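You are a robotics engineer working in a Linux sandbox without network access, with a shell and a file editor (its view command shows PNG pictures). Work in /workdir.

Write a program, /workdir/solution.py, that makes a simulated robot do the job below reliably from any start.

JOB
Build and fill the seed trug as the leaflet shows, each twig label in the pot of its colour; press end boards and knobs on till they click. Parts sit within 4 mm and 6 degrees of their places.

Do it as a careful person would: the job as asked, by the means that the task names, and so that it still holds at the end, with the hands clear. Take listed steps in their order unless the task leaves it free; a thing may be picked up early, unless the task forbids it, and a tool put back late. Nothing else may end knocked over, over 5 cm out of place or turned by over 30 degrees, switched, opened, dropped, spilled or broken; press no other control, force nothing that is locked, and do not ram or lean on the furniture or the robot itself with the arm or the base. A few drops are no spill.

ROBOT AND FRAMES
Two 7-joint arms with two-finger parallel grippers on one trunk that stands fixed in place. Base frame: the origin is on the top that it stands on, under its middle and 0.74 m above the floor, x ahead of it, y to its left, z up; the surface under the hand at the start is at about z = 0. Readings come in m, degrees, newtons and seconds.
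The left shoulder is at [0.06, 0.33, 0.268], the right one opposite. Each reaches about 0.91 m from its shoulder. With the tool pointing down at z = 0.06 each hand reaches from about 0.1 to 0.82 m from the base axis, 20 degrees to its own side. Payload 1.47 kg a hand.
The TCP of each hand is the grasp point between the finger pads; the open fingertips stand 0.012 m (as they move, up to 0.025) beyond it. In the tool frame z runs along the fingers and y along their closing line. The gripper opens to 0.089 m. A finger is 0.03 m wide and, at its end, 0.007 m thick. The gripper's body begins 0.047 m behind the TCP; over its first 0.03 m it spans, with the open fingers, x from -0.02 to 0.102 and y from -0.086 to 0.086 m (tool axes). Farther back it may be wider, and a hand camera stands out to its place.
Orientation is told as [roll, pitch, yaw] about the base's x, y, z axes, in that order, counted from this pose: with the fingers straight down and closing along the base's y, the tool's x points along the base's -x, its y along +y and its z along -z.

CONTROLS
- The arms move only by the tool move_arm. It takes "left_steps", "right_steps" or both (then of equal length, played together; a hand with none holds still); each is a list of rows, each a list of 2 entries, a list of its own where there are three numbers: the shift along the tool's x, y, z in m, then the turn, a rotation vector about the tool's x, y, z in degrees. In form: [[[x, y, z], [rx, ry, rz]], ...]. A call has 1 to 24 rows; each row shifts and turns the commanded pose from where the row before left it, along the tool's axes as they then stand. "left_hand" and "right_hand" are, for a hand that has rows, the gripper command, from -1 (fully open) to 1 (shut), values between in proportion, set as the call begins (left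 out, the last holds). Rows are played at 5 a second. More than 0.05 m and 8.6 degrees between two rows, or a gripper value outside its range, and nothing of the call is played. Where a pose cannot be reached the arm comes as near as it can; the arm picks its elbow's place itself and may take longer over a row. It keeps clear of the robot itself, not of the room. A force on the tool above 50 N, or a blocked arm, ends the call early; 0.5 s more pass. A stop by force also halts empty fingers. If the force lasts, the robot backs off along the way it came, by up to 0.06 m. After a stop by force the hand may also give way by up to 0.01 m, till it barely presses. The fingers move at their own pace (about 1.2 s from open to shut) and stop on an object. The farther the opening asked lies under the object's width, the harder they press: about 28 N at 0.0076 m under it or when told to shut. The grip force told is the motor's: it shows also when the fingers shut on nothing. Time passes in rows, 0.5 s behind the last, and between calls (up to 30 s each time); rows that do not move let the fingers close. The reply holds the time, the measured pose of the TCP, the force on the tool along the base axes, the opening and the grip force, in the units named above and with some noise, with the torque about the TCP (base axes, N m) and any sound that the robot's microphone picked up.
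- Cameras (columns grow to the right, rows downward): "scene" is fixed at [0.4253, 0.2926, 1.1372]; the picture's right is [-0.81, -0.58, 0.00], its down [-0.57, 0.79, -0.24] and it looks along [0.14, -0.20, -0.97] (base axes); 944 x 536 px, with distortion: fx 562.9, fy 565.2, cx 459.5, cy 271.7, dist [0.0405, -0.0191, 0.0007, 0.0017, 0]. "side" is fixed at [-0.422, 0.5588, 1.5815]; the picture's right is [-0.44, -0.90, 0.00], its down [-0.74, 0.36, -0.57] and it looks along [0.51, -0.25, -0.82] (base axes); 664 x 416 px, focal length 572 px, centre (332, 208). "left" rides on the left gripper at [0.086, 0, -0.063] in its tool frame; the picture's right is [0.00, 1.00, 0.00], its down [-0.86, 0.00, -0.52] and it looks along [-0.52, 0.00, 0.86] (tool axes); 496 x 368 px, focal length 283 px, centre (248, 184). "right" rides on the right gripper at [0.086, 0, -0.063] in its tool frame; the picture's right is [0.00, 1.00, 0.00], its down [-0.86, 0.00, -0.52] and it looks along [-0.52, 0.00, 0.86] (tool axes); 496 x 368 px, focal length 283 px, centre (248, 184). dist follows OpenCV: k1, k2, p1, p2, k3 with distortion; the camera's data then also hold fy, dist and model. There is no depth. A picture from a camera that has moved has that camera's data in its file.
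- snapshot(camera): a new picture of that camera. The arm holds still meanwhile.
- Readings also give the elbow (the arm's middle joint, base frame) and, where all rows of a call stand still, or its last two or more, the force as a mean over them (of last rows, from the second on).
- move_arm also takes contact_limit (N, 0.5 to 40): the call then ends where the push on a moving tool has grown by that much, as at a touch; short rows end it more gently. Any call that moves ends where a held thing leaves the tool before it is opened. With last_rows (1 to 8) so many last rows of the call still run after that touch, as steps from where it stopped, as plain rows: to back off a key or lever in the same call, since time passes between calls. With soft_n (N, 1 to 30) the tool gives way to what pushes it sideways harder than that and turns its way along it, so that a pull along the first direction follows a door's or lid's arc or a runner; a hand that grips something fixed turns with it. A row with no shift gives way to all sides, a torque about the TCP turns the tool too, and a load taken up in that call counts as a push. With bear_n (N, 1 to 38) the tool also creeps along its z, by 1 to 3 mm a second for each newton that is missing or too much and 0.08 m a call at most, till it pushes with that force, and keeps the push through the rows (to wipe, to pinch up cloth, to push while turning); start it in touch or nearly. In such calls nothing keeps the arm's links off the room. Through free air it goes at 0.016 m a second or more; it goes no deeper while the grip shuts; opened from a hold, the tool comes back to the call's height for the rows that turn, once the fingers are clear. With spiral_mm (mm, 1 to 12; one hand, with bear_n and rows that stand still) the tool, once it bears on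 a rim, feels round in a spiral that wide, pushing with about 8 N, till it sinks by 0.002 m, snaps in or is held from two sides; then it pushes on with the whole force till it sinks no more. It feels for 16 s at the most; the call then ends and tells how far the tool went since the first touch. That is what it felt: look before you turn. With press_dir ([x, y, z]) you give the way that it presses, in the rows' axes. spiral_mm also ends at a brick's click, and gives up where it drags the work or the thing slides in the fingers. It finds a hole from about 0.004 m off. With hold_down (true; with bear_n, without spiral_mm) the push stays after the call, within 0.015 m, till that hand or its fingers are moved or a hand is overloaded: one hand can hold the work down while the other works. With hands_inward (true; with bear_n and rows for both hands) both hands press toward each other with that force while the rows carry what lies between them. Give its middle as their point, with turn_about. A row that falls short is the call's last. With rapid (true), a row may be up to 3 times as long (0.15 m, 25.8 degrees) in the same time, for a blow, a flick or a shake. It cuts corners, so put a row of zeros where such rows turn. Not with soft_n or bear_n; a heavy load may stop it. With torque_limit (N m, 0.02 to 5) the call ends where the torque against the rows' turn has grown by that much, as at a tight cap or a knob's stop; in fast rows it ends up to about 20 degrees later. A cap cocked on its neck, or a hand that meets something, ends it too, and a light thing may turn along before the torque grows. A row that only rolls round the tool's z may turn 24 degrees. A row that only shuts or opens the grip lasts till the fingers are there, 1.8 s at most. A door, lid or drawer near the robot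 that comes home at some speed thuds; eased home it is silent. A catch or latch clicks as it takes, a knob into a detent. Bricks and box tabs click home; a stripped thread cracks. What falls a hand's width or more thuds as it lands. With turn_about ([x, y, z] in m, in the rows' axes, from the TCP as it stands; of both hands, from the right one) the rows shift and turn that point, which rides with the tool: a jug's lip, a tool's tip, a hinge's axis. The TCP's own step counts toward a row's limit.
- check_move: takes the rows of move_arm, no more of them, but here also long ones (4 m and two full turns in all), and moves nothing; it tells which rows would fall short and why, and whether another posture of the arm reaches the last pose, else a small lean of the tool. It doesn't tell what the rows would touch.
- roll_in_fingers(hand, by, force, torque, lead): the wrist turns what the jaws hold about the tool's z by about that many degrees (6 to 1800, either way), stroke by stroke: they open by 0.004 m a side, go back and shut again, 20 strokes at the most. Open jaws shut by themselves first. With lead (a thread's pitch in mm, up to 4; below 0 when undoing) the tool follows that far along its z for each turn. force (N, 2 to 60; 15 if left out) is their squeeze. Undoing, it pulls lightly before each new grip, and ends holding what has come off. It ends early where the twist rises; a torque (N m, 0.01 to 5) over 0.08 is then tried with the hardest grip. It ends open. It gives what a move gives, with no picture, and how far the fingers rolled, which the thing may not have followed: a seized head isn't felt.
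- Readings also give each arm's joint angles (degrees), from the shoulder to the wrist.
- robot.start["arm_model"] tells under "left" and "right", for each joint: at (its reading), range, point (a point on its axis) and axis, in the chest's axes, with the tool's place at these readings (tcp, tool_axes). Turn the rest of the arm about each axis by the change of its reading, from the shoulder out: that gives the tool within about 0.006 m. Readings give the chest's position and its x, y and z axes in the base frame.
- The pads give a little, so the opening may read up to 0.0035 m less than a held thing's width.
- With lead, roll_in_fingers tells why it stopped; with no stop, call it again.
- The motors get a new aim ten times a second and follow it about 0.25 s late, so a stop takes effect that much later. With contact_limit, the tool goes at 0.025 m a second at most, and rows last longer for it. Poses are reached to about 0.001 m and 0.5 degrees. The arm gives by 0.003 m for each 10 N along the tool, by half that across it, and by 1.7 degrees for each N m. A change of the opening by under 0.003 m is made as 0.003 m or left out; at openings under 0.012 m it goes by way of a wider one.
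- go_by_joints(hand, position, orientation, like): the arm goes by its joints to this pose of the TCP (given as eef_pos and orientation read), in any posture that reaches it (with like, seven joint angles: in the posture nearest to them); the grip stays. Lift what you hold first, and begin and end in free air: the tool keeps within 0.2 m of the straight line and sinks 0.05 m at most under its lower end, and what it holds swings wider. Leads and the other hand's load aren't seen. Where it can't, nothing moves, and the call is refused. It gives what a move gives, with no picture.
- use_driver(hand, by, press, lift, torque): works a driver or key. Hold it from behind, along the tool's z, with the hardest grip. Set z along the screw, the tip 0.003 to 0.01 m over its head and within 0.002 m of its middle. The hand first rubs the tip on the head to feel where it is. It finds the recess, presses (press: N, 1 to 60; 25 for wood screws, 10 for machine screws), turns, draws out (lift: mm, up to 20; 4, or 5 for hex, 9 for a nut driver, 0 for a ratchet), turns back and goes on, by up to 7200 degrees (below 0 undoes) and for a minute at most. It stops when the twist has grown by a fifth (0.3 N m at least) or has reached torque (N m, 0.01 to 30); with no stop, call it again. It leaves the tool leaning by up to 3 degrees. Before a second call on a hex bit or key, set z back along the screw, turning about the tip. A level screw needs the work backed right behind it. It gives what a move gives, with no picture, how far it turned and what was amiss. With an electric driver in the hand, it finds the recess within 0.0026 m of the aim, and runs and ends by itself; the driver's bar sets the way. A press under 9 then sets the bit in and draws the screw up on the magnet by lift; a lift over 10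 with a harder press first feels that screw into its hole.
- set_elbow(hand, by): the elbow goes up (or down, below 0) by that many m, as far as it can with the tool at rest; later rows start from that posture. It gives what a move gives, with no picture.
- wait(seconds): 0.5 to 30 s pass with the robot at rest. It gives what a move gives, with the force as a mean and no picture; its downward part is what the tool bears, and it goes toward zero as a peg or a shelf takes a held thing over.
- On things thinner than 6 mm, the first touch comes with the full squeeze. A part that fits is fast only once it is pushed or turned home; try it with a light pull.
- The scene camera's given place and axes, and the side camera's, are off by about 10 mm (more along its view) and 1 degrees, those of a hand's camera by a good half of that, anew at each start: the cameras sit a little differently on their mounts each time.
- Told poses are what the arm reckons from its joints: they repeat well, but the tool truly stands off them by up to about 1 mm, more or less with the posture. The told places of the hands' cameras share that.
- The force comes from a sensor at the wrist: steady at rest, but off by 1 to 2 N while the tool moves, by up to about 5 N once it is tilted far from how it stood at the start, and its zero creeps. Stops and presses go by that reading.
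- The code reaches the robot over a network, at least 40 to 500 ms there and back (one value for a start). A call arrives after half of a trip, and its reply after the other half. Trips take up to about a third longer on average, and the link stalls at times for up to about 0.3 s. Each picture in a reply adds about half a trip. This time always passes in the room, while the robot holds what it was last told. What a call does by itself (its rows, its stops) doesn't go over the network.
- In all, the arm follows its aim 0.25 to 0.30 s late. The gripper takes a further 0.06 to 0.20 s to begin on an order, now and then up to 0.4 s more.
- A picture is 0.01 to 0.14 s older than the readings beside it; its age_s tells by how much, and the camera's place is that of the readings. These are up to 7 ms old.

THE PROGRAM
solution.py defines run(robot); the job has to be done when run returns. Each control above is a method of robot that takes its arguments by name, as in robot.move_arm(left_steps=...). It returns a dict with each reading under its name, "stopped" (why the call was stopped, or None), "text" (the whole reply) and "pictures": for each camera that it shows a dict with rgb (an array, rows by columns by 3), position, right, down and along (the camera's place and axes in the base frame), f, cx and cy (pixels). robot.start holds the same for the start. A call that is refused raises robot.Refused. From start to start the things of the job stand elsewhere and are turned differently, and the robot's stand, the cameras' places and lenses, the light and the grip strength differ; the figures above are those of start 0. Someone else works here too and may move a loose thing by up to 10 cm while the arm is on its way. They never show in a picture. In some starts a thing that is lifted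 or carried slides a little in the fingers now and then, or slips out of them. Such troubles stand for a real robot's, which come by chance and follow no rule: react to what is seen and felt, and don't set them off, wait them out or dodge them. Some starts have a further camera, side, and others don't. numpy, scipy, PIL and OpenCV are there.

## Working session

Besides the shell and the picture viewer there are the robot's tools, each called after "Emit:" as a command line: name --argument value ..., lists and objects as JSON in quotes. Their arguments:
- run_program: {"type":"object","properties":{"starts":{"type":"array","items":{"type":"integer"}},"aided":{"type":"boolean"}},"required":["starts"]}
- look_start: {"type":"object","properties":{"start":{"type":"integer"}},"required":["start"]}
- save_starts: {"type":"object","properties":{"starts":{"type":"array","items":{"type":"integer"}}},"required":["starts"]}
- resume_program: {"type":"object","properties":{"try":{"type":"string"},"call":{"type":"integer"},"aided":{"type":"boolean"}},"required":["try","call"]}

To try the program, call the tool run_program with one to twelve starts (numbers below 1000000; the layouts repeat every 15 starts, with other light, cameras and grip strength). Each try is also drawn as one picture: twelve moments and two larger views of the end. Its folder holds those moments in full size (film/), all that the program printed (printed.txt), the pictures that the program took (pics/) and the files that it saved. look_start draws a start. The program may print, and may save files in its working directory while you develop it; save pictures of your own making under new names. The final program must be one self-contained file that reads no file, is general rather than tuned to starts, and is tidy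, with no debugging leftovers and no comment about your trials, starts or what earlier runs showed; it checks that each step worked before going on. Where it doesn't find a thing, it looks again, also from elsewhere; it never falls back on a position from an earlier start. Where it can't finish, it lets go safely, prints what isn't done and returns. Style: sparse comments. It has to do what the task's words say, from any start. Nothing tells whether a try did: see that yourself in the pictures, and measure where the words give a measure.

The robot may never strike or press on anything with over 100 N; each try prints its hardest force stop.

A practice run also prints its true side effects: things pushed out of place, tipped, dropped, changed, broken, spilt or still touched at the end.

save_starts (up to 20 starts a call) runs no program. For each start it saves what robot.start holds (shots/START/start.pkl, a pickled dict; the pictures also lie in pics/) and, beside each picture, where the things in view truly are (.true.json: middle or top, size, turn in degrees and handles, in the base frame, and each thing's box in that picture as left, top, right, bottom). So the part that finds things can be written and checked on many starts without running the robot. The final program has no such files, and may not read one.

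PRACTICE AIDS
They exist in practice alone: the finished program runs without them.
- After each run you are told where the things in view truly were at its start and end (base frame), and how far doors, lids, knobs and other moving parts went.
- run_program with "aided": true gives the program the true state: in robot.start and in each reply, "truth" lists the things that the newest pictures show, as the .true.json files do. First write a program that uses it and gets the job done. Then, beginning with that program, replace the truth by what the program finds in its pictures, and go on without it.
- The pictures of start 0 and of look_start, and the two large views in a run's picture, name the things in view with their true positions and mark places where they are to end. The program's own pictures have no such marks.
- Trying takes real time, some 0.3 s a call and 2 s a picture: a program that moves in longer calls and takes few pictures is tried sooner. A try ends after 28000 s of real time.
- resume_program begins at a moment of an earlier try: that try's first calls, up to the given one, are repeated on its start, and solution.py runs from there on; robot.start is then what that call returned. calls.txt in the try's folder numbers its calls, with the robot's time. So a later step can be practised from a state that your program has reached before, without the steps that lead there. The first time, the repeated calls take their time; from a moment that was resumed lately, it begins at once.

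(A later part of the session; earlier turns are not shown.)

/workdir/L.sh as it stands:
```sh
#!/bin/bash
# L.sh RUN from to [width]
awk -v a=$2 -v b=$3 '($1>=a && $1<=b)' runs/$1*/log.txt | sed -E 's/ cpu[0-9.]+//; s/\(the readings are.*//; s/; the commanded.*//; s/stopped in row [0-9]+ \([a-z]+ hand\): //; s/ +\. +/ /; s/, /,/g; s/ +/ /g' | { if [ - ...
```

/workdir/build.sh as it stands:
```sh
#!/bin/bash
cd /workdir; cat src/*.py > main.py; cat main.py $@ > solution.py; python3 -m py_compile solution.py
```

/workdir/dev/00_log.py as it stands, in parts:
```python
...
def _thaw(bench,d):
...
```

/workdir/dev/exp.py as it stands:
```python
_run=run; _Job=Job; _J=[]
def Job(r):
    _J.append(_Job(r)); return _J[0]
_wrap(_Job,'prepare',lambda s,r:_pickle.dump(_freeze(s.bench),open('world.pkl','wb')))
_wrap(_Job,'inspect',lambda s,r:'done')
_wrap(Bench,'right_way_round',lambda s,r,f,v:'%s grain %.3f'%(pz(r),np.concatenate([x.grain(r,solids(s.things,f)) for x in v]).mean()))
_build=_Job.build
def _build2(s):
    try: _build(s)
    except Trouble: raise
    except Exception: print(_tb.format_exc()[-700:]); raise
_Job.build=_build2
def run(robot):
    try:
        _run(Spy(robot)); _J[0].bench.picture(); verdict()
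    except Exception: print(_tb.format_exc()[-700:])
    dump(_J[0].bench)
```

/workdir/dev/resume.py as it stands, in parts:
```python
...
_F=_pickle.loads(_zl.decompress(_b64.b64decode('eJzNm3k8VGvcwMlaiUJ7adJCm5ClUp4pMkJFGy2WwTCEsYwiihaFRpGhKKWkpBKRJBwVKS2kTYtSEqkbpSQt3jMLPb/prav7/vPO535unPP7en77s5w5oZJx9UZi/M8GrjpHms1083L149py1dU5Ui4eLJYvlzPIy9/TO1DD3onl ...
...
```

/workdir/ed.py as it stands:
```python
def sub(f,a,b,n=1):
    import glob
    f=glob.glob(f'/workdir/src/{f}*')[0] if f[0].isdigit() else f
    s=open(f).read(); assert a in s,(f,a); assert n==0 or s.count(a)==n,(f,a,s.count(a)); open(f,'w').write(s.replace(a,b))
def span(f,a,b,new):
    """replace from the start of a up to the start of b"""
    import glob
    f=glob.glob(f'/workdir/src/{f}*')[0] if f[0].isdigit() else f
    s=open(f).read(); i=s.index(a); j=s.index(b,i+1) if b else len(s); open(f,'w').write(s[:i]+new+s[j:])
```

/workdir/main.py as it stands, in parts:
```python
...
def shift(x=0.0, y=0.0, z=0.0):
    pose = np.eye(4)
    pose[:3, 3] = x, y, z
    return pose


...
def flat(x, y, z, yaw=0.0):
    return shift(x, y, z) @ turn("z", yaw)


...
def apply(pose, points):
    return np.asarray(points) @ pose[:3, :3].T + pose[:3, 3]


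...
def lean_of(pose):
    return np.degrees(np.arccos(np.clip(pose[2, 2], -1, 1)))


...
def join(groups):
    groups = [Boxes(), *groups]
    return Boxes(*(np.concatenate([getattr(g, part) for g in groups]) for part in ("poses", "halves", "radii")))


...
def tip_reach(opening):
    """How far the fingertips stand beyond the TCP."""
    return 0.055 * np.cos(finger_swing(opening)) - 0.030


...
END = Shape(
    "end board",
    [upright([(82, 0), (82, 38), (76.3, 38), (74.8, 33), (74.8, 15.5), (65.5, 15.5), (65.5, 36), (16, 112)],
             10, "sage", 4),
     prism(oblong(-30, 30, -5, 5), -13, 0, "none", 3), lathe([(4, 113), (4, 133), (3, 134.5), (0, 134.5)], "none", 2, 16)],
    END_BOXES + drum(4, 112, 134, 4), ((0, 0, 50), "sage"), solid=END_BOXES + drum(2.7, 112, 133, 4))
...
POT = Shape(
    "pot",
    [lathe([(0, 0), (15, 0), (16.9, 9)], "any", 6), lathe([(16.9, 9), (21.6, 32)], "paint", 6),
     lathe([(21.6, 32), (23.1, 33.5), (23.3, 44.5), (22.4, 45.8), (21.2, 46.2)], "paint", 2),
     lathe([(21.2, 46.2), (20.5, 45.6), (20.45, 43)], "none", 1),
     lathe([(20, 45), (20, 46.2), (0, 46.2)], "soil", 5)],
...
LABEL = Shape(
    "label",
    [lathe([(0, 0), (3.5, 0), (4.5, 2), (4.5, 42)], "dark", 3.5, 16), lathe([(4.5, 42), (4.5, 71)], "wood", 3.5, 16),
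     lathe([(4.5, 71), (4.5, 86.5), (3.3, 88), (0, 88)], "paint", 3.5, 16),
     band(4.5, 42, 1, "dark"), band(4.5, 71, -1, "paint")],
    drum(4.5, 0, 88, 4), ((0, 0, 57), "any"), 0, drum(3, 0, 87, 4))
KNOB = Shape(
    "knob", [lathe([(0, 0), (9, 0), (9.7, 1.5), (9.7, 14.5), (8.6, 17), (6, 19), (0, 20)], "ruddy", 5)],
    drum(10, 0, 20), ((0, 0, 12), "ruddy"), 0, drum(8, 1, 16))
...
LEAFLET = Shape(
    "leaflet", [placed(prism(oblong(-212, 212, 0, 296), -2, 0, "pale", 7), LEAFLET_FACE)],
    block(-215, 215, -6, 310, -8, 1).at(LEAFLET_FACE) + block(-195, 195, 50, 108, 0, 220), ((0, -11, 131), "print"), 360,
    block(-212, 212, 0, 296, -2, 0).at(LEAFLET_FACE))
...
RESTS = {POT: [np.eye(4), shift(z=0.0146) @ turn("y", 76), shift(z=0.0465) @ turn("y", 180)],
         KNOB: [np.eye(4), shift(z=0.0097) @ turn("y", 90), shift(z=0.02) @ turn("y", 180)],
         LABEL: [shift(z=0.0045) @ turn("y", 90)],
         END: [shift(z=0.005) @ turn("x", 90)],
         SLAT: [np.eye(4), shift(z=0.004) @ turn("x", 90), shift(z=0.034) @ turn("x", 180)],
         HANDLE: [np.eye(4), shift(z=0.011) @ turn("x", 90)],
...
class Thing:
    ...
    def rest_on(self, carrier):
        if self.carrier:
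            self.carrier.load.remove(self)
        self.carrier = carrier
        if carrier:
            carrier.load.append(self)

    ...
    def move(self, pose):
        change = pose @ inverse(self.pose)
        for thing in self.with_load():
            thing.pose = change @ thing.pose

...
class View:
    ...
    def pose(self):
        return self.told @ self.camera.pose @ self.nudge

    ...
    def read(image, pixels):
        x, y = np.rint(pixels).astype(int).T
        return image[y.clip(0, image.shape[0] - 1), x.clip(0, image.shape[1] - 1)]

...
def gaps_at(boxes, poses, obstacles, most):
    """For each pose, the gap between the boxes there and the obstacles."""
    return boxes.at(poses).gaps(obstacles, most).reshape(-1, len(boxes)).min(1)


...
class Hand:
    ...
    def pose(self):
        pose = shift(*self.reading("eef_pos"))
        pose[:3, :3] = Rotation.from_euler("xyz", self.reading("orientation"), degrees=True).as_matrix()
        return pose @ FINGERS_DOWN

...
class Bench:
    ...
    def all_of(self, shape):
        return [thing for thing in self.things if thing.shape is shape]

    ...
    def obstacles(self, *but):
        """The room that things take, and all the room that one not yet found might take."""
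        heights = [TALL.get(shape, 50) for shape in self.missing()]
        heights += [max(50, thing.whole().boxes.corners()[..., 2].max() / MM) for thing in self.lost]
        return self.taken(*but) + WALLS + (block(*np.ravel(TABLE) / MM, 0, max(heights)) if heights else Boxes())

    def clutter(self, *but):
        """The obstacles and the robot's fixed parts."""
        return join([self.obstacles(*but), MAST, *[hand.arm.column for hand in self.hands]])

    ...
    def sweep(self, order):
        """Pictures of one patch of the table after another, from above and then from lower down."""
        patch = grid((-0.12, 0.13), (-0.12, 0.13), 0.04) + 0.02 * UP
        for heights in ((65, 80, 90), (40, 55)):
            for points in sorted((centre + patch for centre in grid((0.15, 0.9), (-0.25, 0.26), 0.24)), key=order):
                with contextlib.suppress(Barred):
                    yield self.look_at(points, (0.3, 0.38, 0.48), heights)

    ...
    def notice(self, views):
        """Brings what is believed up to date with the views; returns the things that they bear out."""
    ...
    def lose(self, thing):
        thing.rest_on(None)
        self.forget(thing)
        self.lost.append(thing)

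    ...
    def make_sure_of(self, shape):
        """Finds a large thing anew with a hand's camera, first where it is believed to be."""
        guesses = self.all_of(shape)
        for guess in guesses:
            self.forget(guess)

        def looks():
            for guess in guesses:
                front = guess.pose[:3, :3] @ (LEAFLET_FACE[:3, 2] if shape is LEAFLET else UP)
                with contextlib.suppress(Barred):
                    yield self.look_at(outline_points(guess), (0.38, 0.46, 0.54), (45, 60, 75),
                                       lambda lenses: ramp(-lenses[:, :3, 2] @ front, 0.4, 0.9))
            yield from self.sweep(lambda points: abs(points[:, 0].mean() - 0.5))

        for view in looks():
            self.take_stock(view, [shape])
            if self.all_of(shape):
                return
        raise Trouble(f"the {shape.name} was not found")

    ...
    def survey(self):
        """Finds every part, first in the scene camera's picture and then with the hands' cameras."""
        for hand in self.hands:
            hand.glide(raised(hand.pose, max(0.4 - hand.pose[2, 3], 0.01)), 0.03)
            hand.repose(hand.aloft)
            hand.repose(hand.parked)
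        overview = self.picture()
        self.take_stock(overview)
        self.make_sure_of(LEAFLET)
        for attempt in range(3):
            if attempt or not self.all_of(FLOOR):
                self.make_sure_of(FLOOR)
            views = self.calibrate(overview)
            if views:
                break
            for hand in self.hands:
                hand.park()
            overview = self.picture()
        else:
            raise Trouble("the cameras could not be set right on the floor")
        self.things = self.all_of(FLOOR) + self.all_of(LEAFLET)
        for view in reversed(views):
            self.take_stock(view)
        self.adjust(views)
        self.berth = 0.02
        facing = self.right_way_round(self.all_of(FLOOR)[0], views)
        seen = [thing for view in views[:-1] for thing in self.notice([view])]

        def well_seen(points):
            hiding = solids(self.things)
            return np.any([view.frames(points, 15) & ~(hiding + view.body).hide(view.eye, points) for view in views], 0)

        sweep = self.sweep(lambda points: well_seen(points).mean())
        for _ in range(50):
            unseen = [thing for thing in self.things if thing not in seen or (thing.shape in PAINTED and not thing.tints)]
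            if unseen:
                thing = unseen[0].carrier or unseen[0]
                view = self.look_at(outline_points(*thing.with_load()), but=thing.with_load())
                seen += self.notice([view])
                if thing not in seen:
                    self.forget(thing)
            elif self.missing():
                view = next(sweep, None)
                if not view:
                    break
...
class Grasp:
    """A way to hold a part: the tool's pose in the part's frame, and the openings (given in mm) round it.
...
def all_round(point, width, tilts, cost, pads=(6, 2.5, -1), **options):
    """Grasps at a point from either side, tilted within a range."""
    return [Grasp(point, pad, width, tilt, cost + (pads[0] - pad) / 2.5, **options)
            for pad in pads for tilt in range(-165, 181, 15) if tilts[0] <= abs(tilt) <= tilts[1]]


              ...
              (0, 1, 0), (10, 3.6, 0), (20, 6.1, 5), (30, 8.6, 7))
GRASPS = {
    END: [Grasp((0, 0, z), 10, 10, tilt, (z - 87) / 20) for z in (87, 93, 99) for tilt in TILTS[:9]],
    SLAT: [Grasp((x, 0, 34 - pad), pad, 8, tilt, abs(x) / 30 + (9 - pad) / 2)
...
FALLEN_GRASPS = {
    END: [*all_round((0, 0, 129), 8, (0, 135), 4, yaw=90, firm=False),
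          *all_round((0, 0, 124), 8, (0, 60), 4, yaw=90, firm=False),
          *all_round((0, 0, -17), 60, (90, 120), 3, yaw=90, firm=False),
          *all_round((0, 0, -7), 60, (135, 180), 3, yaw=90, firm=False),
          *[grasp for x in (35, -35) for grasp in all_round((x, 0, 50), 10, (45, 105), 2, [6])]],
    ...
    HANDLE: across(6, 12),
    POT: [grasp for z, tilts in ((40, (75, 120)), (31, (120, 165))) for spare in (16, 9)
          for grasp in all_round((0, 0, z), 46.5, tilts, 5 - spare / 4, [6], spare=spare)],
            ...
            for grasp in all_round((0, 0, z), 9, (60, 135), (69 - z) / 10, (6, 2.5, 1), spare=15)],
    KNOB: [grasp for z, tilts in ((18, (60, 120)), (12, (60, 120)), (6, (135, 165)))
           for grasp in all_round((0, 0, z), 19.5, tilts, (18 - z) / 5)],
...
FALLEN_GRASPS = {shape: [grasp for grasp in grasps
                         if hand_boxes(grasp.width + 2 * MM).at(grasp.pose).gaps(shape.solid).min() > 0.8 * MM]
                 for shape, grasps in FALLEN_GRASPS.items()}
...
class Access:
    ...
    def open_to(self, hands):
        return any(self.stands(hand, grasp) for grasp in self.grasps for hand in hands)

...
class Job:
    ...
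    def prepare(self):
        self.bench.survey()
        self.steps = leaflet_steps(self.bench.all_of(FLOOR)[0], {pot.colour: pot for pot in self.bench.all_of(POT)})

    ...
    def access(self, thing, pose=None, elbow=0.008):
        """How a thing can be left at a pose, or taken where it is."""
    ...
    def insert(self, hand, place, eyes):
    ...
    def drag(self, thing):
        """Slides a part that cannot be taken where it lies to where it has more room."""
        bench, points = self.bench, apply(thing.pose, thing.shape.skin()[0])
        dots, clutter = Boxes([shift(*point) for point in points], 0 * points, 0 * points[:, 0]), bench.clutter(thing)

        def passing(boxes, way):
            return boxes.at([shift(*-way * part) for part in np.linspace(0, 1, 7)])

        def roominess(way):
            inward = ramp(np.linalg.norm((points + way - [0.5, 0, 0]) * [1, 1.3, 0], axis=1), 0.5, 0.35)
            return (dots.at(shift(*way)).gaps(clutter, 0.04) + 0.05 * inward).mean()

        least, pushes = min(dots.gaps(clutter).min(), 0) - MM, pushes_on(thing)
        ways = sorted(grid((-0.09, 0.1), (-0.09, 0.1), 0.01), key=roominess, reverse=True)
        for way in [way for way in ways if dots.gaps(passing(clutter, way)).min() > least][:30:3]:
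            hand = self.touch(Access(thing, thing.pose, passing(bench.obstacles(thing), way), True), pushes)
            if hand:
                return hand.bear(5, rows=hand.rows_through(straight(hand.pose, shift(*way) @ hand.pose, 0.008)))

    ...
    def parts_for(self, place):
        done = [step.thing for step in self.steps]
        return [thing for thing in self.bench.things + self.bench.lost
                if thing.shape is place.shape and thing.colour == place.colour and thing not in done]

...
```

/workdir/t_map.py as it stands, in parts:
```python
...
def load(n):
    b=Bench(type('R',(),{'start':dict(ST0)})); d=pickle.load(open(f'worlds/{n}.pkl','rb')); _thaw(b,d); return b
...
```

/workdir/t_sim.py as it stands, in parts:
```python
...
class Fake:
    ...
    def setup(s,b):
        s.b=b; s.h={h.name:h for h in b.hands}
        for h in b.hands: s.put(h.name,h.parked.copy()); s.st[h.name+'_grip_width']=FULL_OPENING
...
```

View /workdir/v/a.png

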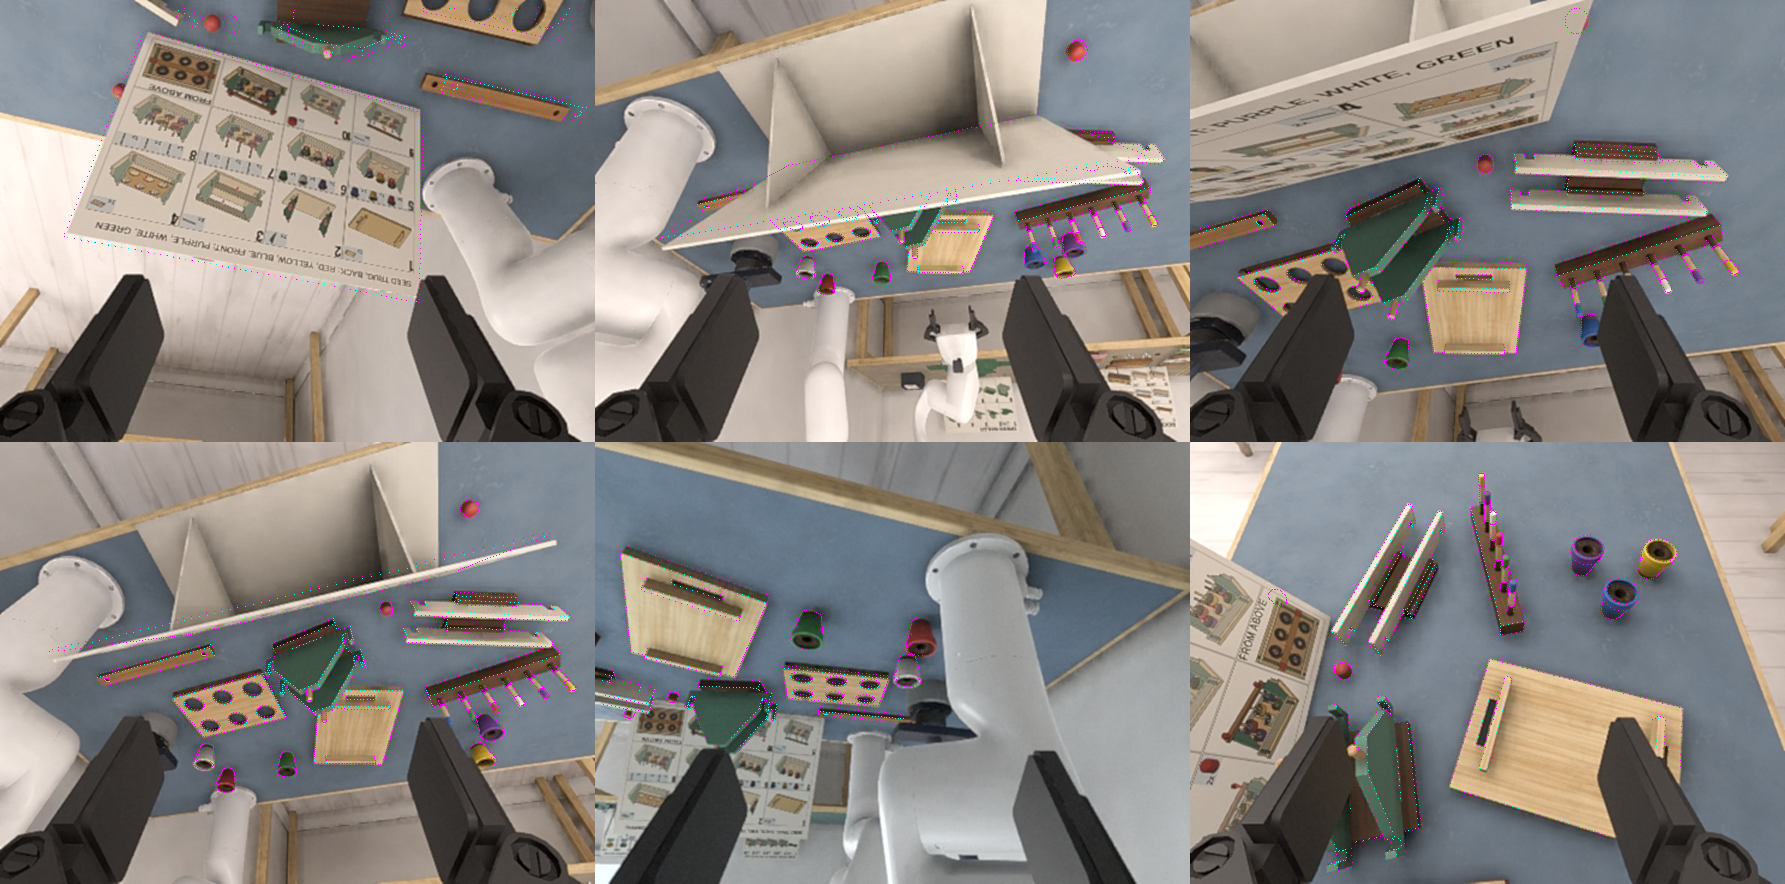

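```bash
cd /workdir && python3 - <<'EOF'
from ed import *
sub('60','''        """Finds a large thing anew with a hand's camera, first where it is believed to be."""''','''        """Finds a large thing anew with a hand's camera, first where it is believed to be; returns the view."""''')
sub('60','''            if self.all_of(shape):
                return
''','''            if self.all_of(shape):
                return view
''')
sub('60','''        self.make_sure_of(LEAFLET)
        for attempt''','''        reading = self.make_sure_of(LEAFLET)
        for attempt''')
sub('60','''        seen = [thing for view in views[:-1] for thing in self.notice([view])]
''','''        views.insert(0, reading)
        seen = [thing for view in views if view is not overview for thing in self.notice([view])]
''')
sub('60','''        sweep = self.sweep(lambda points: well_seen(points).mean())
        for _ in range(50):''','''        sweep = (view for _ in range(2) for view in self.sweep(lambda points: well_seen(points).mean()))
        for _ in range(80):''')
sub('60','''            if unseen:
                thing = unseen[0].carrier''','''            if any(thing.shape is LEAFLET for thing in unseen):
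                view = self.make_sure_of(LEAFLET)
                seen += self.all_of(LEAFLET)
            elif unseen:
                thing = unseen[0].carrier''')
EOF
./build.sh; cat t_hx.py t_map.py | head -70;  Q=1 ./L.sh 036_start84 247 290 150 | grep "move\|SAY"
```

```text
"""fallen parts in the kinematic sim"""
from t_sim import *
import lab
lab._wrap(Job,'meeting',lambda s,r,g,p:'SAY meet '+(f'{g.name[0]} {pz(r[1].take.part)} c{r[1].cost:.1f} d{apart(r[1].take.tool,g.arm.tool(r[0])[0])*1e3:.0f}' if r else 'NONE'))
def case(n,what):
    def prep(j):
        b=j.bench; shape={'s':SLAT,'h':HANDLE,'e':END,'l':LABEL,'k':KNOB,'p':POT}[what[0]]
        k0=next(k for k,s in enumerate(j.steps) if s.shape is shape)
        for s in j.steps[:k0+(shape in(SLAT,END))]:
            t=j.parts_for(s)[0]; t.rest_on(s.carrier); t.move(s.pose); s.thing=t; s.loose=False
        j.todo=[s for s in j.steps if not s.thing][:1]; t=j.parts_for(j.todo[0])[0]; c=t.carrier; t.rest_on(None)
        if what=='srack': t.move(c.pose@shift(0,-.016,.0273)@turn('x',-109.6))
        elif what=='slean': t.move(c.pose@shift(0,-.008,.0145)@turn('x',-45))
        elif what[0]=='e' and what!='eflat':
            L=b.all_of(LEAFLET)[0]; sg=np.sign((L.pose[:3,3]-c.pose[:3,3])@c.pose[:3,1]); R=c.pose@turn('z',0 if sg>0 else 180)
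            t.move({'eleaf':R@shift(0,.024,.0285)@turn('x',-51),'ecross':R@shift(0,-.068,.0145)@turn('x',-80),'eback':R@shift(0,-.01,.0285)@turn('x',75)}[what])
            sys.stdout.write(f'{n} {what} gaps %.0f\n'%(1e3*t.solid().gaps(solids(b.things,t)).min()))
        else:
            rest={'sflat':RESTS[SLAT][1],'sover':RESTS[SLAT][2],'hside':RESTS[HANDLE][1],'eflat':RESTS[END][0],'lflat':RESTS[LABEL][0],'kside':RESTS[KNOB][1],'kover':RESTS[KNOB][2],'pside':RESTS[POT][1],'pover':RESTS[POT][2]}[what]
            rng=np.random.default_rng(n); ob=b.obstacles(t)+MAST+b.hands[0].arm.column+b.hands[1].arm.column
            for k in range(3000):
                p=flat(*(t.pose[:2,3]+rng.normal(size=2)*(.02+k*4e-5)),0,rng.uniform(0,360))@rest
                if gaps_at(shape.boxes,p,ob,.05)[0]>.025 and abs(shape.boxes.at(p).corners()[...,1]).max()<.42: break
            t.move(p)
        def loc(t,seats): b.lost.remove(t); b.things+=t.with_load()
        b.locate=loc
    j,r,L,dt=simulate(n,prep,lambda j:j.todo); report(f'{n} {what}',L,r,dt)
for a in sys.argv[1:]:
    n,w=a.split(':'); case(int(n),w)
from lab import *
from layouts import truth
def load(n):
    b=Bench(type('R',(),{'start':dict(ST0)})); d=pickle.load(open(f'worlds/{n}.pkl','rb')); _thaw(b,d); return b
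COL={'red':(255,0,0),'yellow':(230,200,0),'blue':(0,0,255),'purple':(160,0,200),'white':(200,200,200),'green':(0,160,0)}
def plan_view(b,S=380,extra=()):
    W,H=int(.96*S),int(1.15*S); im=np.full((H,W,3),255,np.uint8)
    P=lambda p:np.stack([(.48-p[...,1])*S,(1.02-p[...,0])*S],-1).astype(np.int32)
    def dr(bx,c):
        for k in bx.corners(): cv2.polylines(im,[cv2.convexHull(P(k))],True,c,1)
    dr(MAST+b.hands[0].arm.column+b.hands[1].arm.column,(120,120,120))
    for t in b.things: dr(t.boxes(),COL.get(t.colour,{KNOB:(255,0,100),END:(0,100,60),LEAFLET:(180,180,180),FLOOR:(0,0,0)}.get(t.shape,(160,100,30))))
    for bx,c in extra: dr(bx,c)
    return im
if __name__=='__main__':
    ims=[]
    for n in range(15):
        b=load(n); im=plan_view(b,330); cv2.putText(im,str(n),(4,16),0,.6,(0,0,0),2); ims.append(im)
        fl=[t for t in truth(n) if t['name']=='trug floor']; L=b.all_of(LEAFLET)[0]
        print(n,fl and fl[0]['yaw'],pz(b.all_of(FLOOR)[0].pose),pz(L.pose))
    cv2.imwrite('v/a.png',np.vstack([np.hstack(ims[i:i+5]) for i in (0,5,10)])[...,::-1])
248 move l 1 left_=1 t614 [793.6,145.2,212.3] F [0.3,-0.6,-0.6] w0.0 q [3,47,9,61,23,54,117] 
250 move l 16 conta=5 t622 [845.1,14.3,66.7] F [0.3,-0.4,-0.7] w0.0 q [20,76,3,38,0,31,-13] 
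251 move l 10 conta=5 t624 [846.0,13.8,56.1] F [-0.4,-0.5,2.3] w0.0 q [20,77,3,37,0,30,-13] 
252 move l 22 bear_=5 soft_=10 t630 [766.3,-73.2,33.7] F [0.2,-0.3,-0.7] w0.0 q [32,66,-4,63,-1,14,0] the left wrist leant on something,up to 29 N
253 move l 12 t633 [755.2,-82.4,101.2] F [0.5,-0.4,-0.5] w0.0 q [33,57,-4,66,-1,21,0] the left wrist leant on something,up to 28 N
254 move l 1 left_=-1 t635 [755.2,-82.4,101.0] F [0.5,-0.3,-0.8] w88.7 q [33,57,-4,66,-1,21,0] 
263 move l 1 left_=1 t684 [794.3,138.9,212.3] F [0.2,-0.6,-0.6] w0.0 q [5,47,6,60,26,54,116] 
265 move l 16 conta=5 t692 [846.3,7.8,67.0] F [0.3,-0.2,-0.4] w0.0 q [21,78,1,33,5,34,4] 
266 move l 10 conta=5 t694 [846.0,7.4,56.2] F [-0.5,-0.3,2.4] w0.0 q [21,80,2,33,5,32,3] 
267 move l 22 bear_=5 soft_=10 t700 [759.9,-80.6,30.4] F [0.2,-0.3,-0.8] w0.0 q [33,66,-4,63,5,15,14] the left wrist leant on something,up to 15 N
268 move l 15 t703 [761.5,-67.3,133.9] F [0.2,-0.2,-0.6] w0.0 q [32,54,-3,67,4,23,13] the left wrist leant on something,up to 16 N
269 move l 1 left_=-1 t706 [761.5,-67.3,133.6] F [0.3,-0.3,-0.8] w88.7 q [32,54,-3,67,4,23,13] 
271 move l 4 conta=4 t708 [788.4,29.0,169.3] F [0.4,0.0,-0.7] w88.7 q [25,46,-3,75,-8,22,15] 
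272 move l 4 conta=4 t710 [788.1,32.6,169.7] F [0.3,-0.2,-0.7] w88.7 q [25,46,-3,76,-7,22,14] 
278 move r 1 right=1 t749 [755.6,-120.0,277.8] F [-0.2,0.1,-0.7] w0.0 q [11,38,4,63,11,60,145] 
280 move r 16 conta=5 t756 [852.2,-10.2,67.9] F [0.3,-0.1,-0.6] w0.0 q [34,75,-24,50,-33,11,50] 
281 move r 11 conta=5 t759 [852.8,-9.4,56.6] F [-1.3,-0.8,3.6] w0.0 q [33,77,-25,48,-33,12,50] 
282 move r 22 bear_=5 soft_=10 t764 [762.4,-97.9,26.8] F [1.6,2.5,4.3] w0.0 q [56,72,-55,93,-31,-21,69] 
285 move r 16 t773 [756.9,-71.4,137.8] F [0.2,0.0,-0.8] w0.0 q [55,50,-47,96,-39,-7,61] 
```

```bash
cd /workdir && cat > t_far.py <<'EOF'
"""where can a fallen part be taken: t_far.py layout shape restindex"""
from t_sim import *
n=int(sys.argv[1]); shape={'p':POT,'l':LABEL,'k':KNOB}[sys.argv[2]]; rest=RESTS[shape][int(sys.argv[3])]
r=Fake(); j=Job(r); b=j.bench; lab._thaw(b,pickle.load(open(f'worlds/{n}.pkl','rb'))); r.setup(b); b.survey=lambda:None; j.prepare()
k0=next(k for k,s in enumerate(j.steps) if s.shape is shape)
for s in j.steps[:k0+(2 if shape is not KNOB else 0)]:
    t=j.parts_for(s)[0]; t.rest_on(s.carrier); t.move(s.pose); s.thing=t
t=j.parts_for(next(s for s in j.steps if not s.thing))[0]; t.rest_on(None)
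ob=b.clutter(t); out=[]; tot=bad=0; t0=time.time()
for x in np.arange(.96,.05,-.06):
    row=''
    for y in np.arange(.36,-.37,-.08):
        c=k=0
        for yaw in (10,55,100,145,190,235,280,325)[int(round(x*50+y*12.5))%2::2]:
            p=flat(x,y,0,yaw)@shift(-apply(rest,shape.heart)[0])@rest
            if gaps_at(shape.boxes,p,ob,.05)[0]<0: continue
            t.move(p); k+=1; c+=not j.access(t,None,.002).open_to(b.hands)
        row+=' '+('#' if not k else str(c) if c else '.'); tot+=k; bad+=c
    out.append('%.2f'%x+row)
sys.stdout.write('\n'.join(out)+f'\n{sys.argv[1:]} bad {bad}/{tot} {time.time()-t0:.0f}s\n')
EOF
export OMP_NUM_THREADS=1; (timeout 560 python3 t_far.py 9 p 1 > v/f1.txt 2>&1 &  timeout 560 python3 t_far.py 9 l 0 > v/f2.txt 2>&1; wait); paste v/f1.txt v/f2.txt
```

```text
0.96 4 4 4 4 4 4 4 4 # 4	0.96 4 4 4 4 4 4 4 4 # 4
0.90 . . 2 2 3 3 4 3 # 4	0.90 4 4 4 4 4 4 4 3 # 4
0.84 . . 2 2 . . . . . .	0.84 4 4 4 4 4 4 4 3 1 4
0.78 . . . 1 . . . . 1 1	0.78 . . . 1 4 4 . 2 3 4
0.72 . . . . . . . . 3 2	0.72 . . . . . . . # 4 4
0.66 . . . . . . # # 4 #	0.66 . . . . . . . # 4 #
0.60 . . . . # # . # 3 #	0.60 . . . . # # . # 4 #
0.54 . . . 1 # # # # 4 #	0.54 . . . . # # # # 4 #
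0.48 . . . . # # # # 3 #	0.48 . . . . # # # # 3 #
0.42 . . . . # # # # 4 #	0.42 . . . 1 # # # # 4 #
0.36 . . . 1 # # . # 3 #	0.36 . . . . # # . # 3 #
0.30 . . . . # . . . 3 #	0.30 . . . . # . . 2 4 #
0.24 . . 2 . # # # . 2 4	0.24 . . . . # # 1 . 4 4
0.18 . . # 1 # # . . 1 2	0.18 4 4 . . # # # . 4 4
0.12 # # . . # . . . # #	0.12 # 2 1 . # # 1 . # #
0.06 # # . . 1 1 . . # #	0.06 # # . . 1 # . 1 # #
['9', 'p', '1'] bad 109/401 116s	['9', 'l', '0'] bad 193/423 104s
```

```bash
cd /workdir && python3 - <<'EOF'
from ed import *
span('70','''    POT: [grasp for z, tilts in ((40''','''    KNOB: [grasp for z, tilts''','''    POT: [*[grasp for z, tilts in ((40, (75, 120)), (31, (120, 165))) for spare in (16, 9)
            for grasp in all_round((0, 0, z), 46.5, tilts, 5 - spare / 4, [6], spare=spare)],
          *[Grasp((0, 0, 23), pad, 46.5, 0, 9 - pad / 3, spare=11, roll=roll) for pad in (6, 1, -4) for roll in (90, -90)]],
    LABEL: [grasp for z in (69, 45, 20) for tilts in ((90, 90), (60, 135))
            for grasp in all_round((0, 0, z), 9, tilts, (69 - z) / 10, (6, 2.5), spare=15)],
''')
s=open('src/70_grips.py').read()
a=s.index('    LABEL: [grasp for z in (69, 45, 20) for tilts'); b=s.index('    KNOB: [grasp for z, tilts')
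s=s[:a]+'''    LABEL: [*[grasp for z in (69, 45, 20) for grasp in all_round((0, 0, z), 9, (60, 135), (69 - z) / 10, (6, 2.5), spare=15)],
            *[Grasp((0, 0, z + lead * way), pad, 9, side * (90 + tilt * way), (69 - z) / 10 + 2 + tilt / 8, spare=15)
              for z in (69, 45) for tilt, pad, lead in LABEL_DIPS for way in (1, -1) for side in (1, -1)]],
'''+s[b:]
s=s.replace('GRASPS = {\n    END: [Grasp((0, 0, z), 10','LABEL_DIPS = ((15, -1.5, 0), (30, -6, 8), (45, -11.8, 15))\nGRASPS = {\n    END: [Grasp((0, 0, z), 10',1)
open('src/70_grips.py','w').write(s)
sub('80','passing(bench.obstacles(thing), way), True), pushes)','passing(bench.obstacles(thing), way), True, 0.035), pushes)')
EOF
./build.sh; python3 - <<'EOF'
exec(open('/workdir/main.py').read())
# where along the label does the fingers' low corner bear
for g in FALLEN_GRASPS[LABEL]:
    tip=g.pose@shift(z=tip_reach(g.width)); c=apply(tip,[[.0153,0,0],[-.0153,0,0]])*1e3
    if g.pose[0,2]>0: print('tilt %.0f cost %.1f'%(180-lean_of(g.pose),g.cost),c[c[:,0].argmax()].round(1)[[0,2]],end='; ')
print(len(FALLEN_GRASPS[POT]))
EOF
```

```text
tilt 135 cost 4.5 [15.1 62.4]; tilt 120 cost 4.5 [12.8 58.7]; tilt 105 cost 4.5 [ 9.8 55.8]; tilt 90 cost 4.5 [ 6.  53.7]; tilt 75 cost 3.8 [ 9.8 82.2]; tilt 60 cost 3.0 [12.8 79.3]; tilt 135 cost 5.9 [12.6 59.9]; tilt 120 cost 5.9 [ 9.8 57. ]; tilt 105 cost 5.9 [ 6.4 54.9]; tilt 90 cost 5.9 [ 2.5 53.7]; tilt 75 cost 5.2 [ 6.4 83.1]; tilt 60 cost 4.4 [ 9.8 81. ]; tilt 135 cost 6.9 [15.1 38.4]; tilt 120 cost 6.9 [12.8 34.7]; tilt 105 cost 6.9 [ 9.8 31.8]; tilt 90 cost 6.9 [ 6.  29.7]; tilt 75 cost 6.2 [ 9.8 58.2]; tilt 60 cost 5.4 [12.8 55.3]; tilt 135 cost 8.3 [12.6 35.9]; tilt 120 cost 8.3 [ 9.8 33. ]; tilt 105 cost 8.3 [ 6.4 30.9]; tilt 90 cost 8.3 [ 2.5 29.7]; tilt 75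 cost 7.5 [ 6.4 59.1]; tilt 60 cost 6.8 [ 9.8 57. ]; tilt 135 cost 9.4 [15.1 13.4]; tilt 120 cost 9.4 [12.8  9.7]; tilt 105 cost 9.4 [9.8 6.8]; tilt 90 cost 9.4 [6.  4.7]; tilt 75 cost 8.7 [ 9.8 33.2]; tilt 60 cost 7.9 [12.8 30.3]; tilt 135 cost 10.8 [12.6 10.9]; tilt 120 cost 10.8 [9.8 8. ]; tilt 105 cost 10.8 [6.4 5.9]; tilt 90 cost 10.8 [2.5 4.7]; tilt 75 cost 10.1 [ 6.4 34.1]; tilt 60 cost 9.3 [ 9.8 32. ]; tilt 105 cost 8.4 [ 2.5 53.8]; tilt 75 cost 7.6 [ 2.5 84.2]; tilt 120 cost 10.2 [ 2.5 60.7]; tilt 60 cost 8.8 [ 2.5 77.3]; tilt 135 cost 12.1 [ 2.5 64.8]; tilt 45 cost 9.9 [ 2.5 73.2]; tilt 105 cost 10.8 [ 2.5 29.8]; tilt 75 cost 10.0 [ 2.5 60.2]; tilt 120 cost 12.7 [ 2.5 36.7]; tilt 60 cost 11.2 [ 2.5 53.3]; tilt 135 cost 14.5 [ 2.5 40.8]; tilt 45 cost 12.3 [ 2.5 49.2]; 38
```

```bash
cd /workdir && python3 - <<'EOF'
from ed import *
sub('70','LABEL_DIPS = ((15, -1.5, 0), (30, -6, 8), (45, -11.8, 15))\n','')
span('70','''    LABEL: [*[grasp for z in (69''','''    KNOB: [grasp for z, tilts''','''    LABEL: [*[grasp for z in (69, 45, 20)
              for grasp in all_round((0, 0, z), 9, (60, 135), (69 - z) / 10, (6, 2.5), spare=15)],
            *[Grasp((0, 0, z + 15 * way), pad, 9, side * (90 + tilt * way), (89 - z) / 10 + tilt / 8, spare=15)
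              for z in (72, 45) for tilt, pad in ((15, -1.5), (30, -6), (45, -11.8))
              for way, side in itertools.product((1, -1), repeat=2)]],
''')
EOF
./build.sh; export OMP_NUM_THREADS=1; (timeout 560 python3 t_far.py 9 p 1 > v/f1.txt 2>&1 &  timeout 560 python3 t_far.py 9 l 0 > v/f2.txt 2>&1; wait); paste v/f1.txt v/f2.txt; cat mkresume.py dev/stop4.py
```

```text
0.96 4 4 4 4 4 4 4 4 # 4	0.96 4 4 4 4 4 4 4 4 # 4
0.90 . . . 1 2 2 3 2 # 4	0.90 2 2 2 2 4 4 4 3 # 4
0.84 . . . . . . . . . .	0.84 2 . 2 2 2 2 2 1 1 4
0.78 . . . 1 . . . . 1 1	0.78 . . . . . . . . 1 2
0.72 . . . . . . . . 3 2	0.72 . . . . . . . # 4 4
0.66 . . . . . . # # 4 #	0.66 . . . . . . . # 4 #
0.60 . . . . # # . # 3 #	0.60 . . . . # # . # 4 #
0.54 . . . . # # # # 4 #	0.54 . . . . # # # # 4 #
0.48 . . . . # # # # 3 #	0.48 . . . . # # # # 3 #
0.42 . . . . # # # # 4 #	0.42 . . . . # # # # 4 #
0.36 . . . . # # . # 3 #	0.36 . . . . # # . # 3 #
0.30 . . . . # . . . 3 #	0.30 . . . . # . . 2 4 #
0.24 . . . . # # # . 1 4	0.24 . . . . # # . . 2 4
0.18 . . # . # # . . . 2	0.18 2 . . . # # # . 2 4
0.12 # # . . # . . . # #	0.12 # 2 . . # # 1 . # #
0.06 # # . . 1 1 . . # #	0.06 # # . . 1 # . . # #
['9', 'p', '1'] bad 91/401 142s	['9', 'l', '0'] bad 138/423 118s
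"""mkresume.py RUN logcall(a picture) -> dev/resume.py ; prints the call for resume_program"""
import sys,glob,pickle,base64,zlib,re
d=glob.glob(f'/workdir/runs/{sys.argv[1]}*')[0]; c=int(sys.argv[2]); snaps,_=pickle.load(open(d+'/snaps.pkl','rb'))
c=max(k for k in snaps if k<=c); F=snaps[c][1]; ST0=pickle.load(open('/workdir/shots/0/start.pkl','rb'))
F['state']['arm_model']=ST0['arm_model']
ref=sum(1 for l in open(d+'/log.txt') if 'REFUSED' in l and int(l.split()[0])<=c)
open('/workdir/dev/resume.py','w').write('''
import base64 as _b64, zlib as _zl
_F=_pickle.loads(_zl.decompress(_b64.b64decode(%r)))
_B0=Bench.__init__
def _B1(s,r):
    r.start=dict(_F['state']); _B0(s,r); _thaw(s,_F); s.survey=lambda:None
    for h in s.hands: h.way_out=None
Bench.__init__=_B1
_prep=_Job.prepare
def _prep2(s):
    _prep(s)
    for st in s.steps:
        t=[t for t in s.bench.all_of(st.shape) if st.fits(t) and t.colour==st.colour and t.carrier]
        if t: st.thing,st.loose=t[0],False
    s.fetch_early=lambda:None
_Job.prepare=_prep2
'''%base64.b64encode(zlib.compress(pickle.dumps(F))).decode())
L=[l for l in open(d+'/log.txt') if l.split() and l.split()[0].isdigit()]; allref=sum('REFUSED' in l for l in L)
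off=len(open(d+'/calls.txt').read().strip().split('\n'))-(int(L[-1].split()[0])-allref)
print(d.split('/')[-1],'call',c-ref+off,'log',c,'off',off)
_steps=leaflet_steps
def leaflet_steps(*a): return _steps(*a)[:4]
```

```bash
cd /workdir && python3 - <<'EOF'
from ed import *
sub('mkresume.py',"F['state']['arm_model']","""if len(sys.argv)>3:
    have=[(t[0],t[2]) for t in F['things']]; F['lost']=[]
    for t in snaps[int(sys.argv[3])][1]['things']:
        if (t[0],t[2]) in have: have.remove((t[0],t[2]))
        else: F['lost'].append(len(F['things'])); F['things'].append((*t[:3],-1,t[4])); print('lost',t[0],t[2])
F['state']['arm_model']""")
sub('mkresume.py',"    s.fetch_early=lambda:None\n","    s.fetch_early=lambda:None\n    for t in [s.bench.things[k] for k in _F.get('lost',[])]: s.bench.lose(t)\n")
EOF
grep -n "PIC" runs/036_start84/log.txt | awk '$2>176 && $2<226 {printf "%s ",$2}'; python3 mkresume.py 036_start84 221 178; echo '_steps=leaflet_steps
def leaflet_steps(*a): return _steps(*a)[:6]' > dev/stop6.py; ./build.sh dev/00_log.py dev/exp.py dev/resume.py dev/stop6.py
```

```text
lost pot red
036_start84 call 221 log 221 off 0
```

```bash
cd /workdir && ls && cat build.sh && wc -l src/*
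```

```text
L.sh
__pycache__
brief.sh
build.sh
cache
dev
e.py
e2.py
ed.py
fitlib.py
lab.py
layouts.py
m_col.py
m_end.py
m_end2.py
m_fix.py
m_floor.py
m_link.py
m_link2.py
m_link3.py
m_link4.py
m_rest.py
main.py
mkresume.py
pics
runs
shots
sims.sh
solution.py
src
src_old1
src_old2
src_old3
src_old4
start0
t_b.py
t_b2.py
t_c.py
t_cal.py
t_col.py
t_dbg.py
t_e.py
t_far.py
t_find.py
t_fl.py
t_fl2.py
t_gr.py
t_gr2.py
t_gr3.py
t_h.py
t_hx.py
t_k.py
t_k2.py
t_k3.py
t_k4.py
t_kn.py
t_l.py
t_l2.py
t_l3.py
t_leaf.py
t_map.py
t_n.py
t_o.py
t_o2.py
t_plan.py
t_r.py
t_rt.py
t_s.py
t_shape.py
t_sim.py
t_slide.py
t_surf.py
t_u.py
t_u2.py
t_u3.py
t_v.py
t_w.py
t_x.py
t_x2.py
t_x3.py
t_y.py
t_z.py
tools.py
tr.py
v
worlds
x_base.py
#!/bin/bash
cd /workdir; cat src/*.py > main.py; cat main.py $@ > solution.py; python3 -m py_compile solution.py
   196 src/10_geometry.py
   128 src/20_arm.py
   246 src/30_shapes.py
   397 src/40_sight.py
   389 src/50_hand.py
   396 src/60_bench.py
   178 src/70_grips.py
   515 src/80_job.py
  2445 total
```

Emit:
resume_program --try "036_start84" --call 221 --aided true

```text
start 84: the program ran to its end; ended at 988 s after 212 calls; force stops 0; side effects: none; picture: runs/037_start84/film.png
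truly, at the start (base frame, m): trug floor middle [0.491, 0.013, 0.016], turned 178.0 degrees; side slat middle [0.191, -0.032, 0.029], turned -180.0 degrees; side slat middle [0.191, -0.084, 0.029], turned -180.0 degrees; pot plate middle [0.75, -0.021, 0.012], turned -176.0 degrees; red thumb pot middle [0.661, 0.201, 0.023], turned 11.0 degrees; red twig label middle [0.23, 0.02, 0.049], turned 180.0 degrees; yellow thumb pot middle [0.571, 0.148, 0.023], turned 173.0 degrees; yellow twig label middle [0.11, 0.02, 0.049], turned 180.0 degrees; blue thumb pot middle [0.287, 0.117, 0.023], turned 40.0 degrees; blue twig label middle [0.31, 0.02, 0.049], turned 180.0 degrees; purple thumb pot middle [0.197, 0.177, 0.023], turned -45.0 degrees; purple twig label middle [0.15, 0.02, 0.049], turned 180.0 degrees; white thumb pot middle [0.796, 0.168, 0.023], turned 137.0 degrees; white twig label middle [0.19, 0.02, 0.049], turned 180.0 degrees; green thumb pot middle [0.665, -0.146, 0.023], turned 65.0 degrees; green twig label middle [0.27, 0.02, 0.049], turned 180.0 degrees
truly, at the end (base frame, m): trug floor middle [0.491, 0.013, 0.016], turned 178.0 degrees; side slat middle [0.494, 0.083, 0.033], turned 178.0 degrees; side slat middle [0.488, -0.058, 0.033], turned 178.0 degrees; pot plate middle [0.49, 0.012, 0.035], turned 177.0 degrees; red thumb pot middle [0.556, -0.026, 0.037], turned -163.0 degrees; red twig label middle [0.23, 0.02, 0.049], turned 180.0 degrees; yellow thumb pot middle [0.571, 0.148, 0.023], turned 173.0 degrees; yellow twig label middle [0.11, 0.02, 0.049], turned 180.0 degrees; blue thumb pot middle [0.287, 0.117, 0.023], turned 40.0 degrees; blue twig label middle [0.31, 0.02, 0.049], turned 180.0 degrees; purple thumb pot middle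 [0.197, 0.177, 0.023], turned -45.0 degrees; purple twig label middle [0.15, 0.02, 0.049], turned 180.0 degrees; white thumb pot middle [0.796, 0.168, 0.023], turned 137.0 degrees; white twig label middle [0.19, 0.02, 0.049], turned 180.0 degrees; green thumb pot middle [0.665, -0.146, 0.023], turned 65.0 degrees; green twig label middle [0.27, 0.02, 0.049], turned 180.0 degrees
red pot: the fingers did not get to the red pot
red pot: the fingers did not get to the red pot
red pot: the fingers did not get to the red pot
red pot: the fingers did not get to the red pot
red pot: the fingers did not get to the red pot
red pot: the fingers did not get to the red pot
red pot: the fingers did not get to the red pot
red pot: the fingers did not get to the red pot
red pot: the red pot does not sit right
The trug is built and filled.
TRUE board x0, slat x2 1.1/0, plate x1 1.4/0, b pot x1 1.7/0, label x0, andle x0, knob x0
real 539 s cpu 98 s
```

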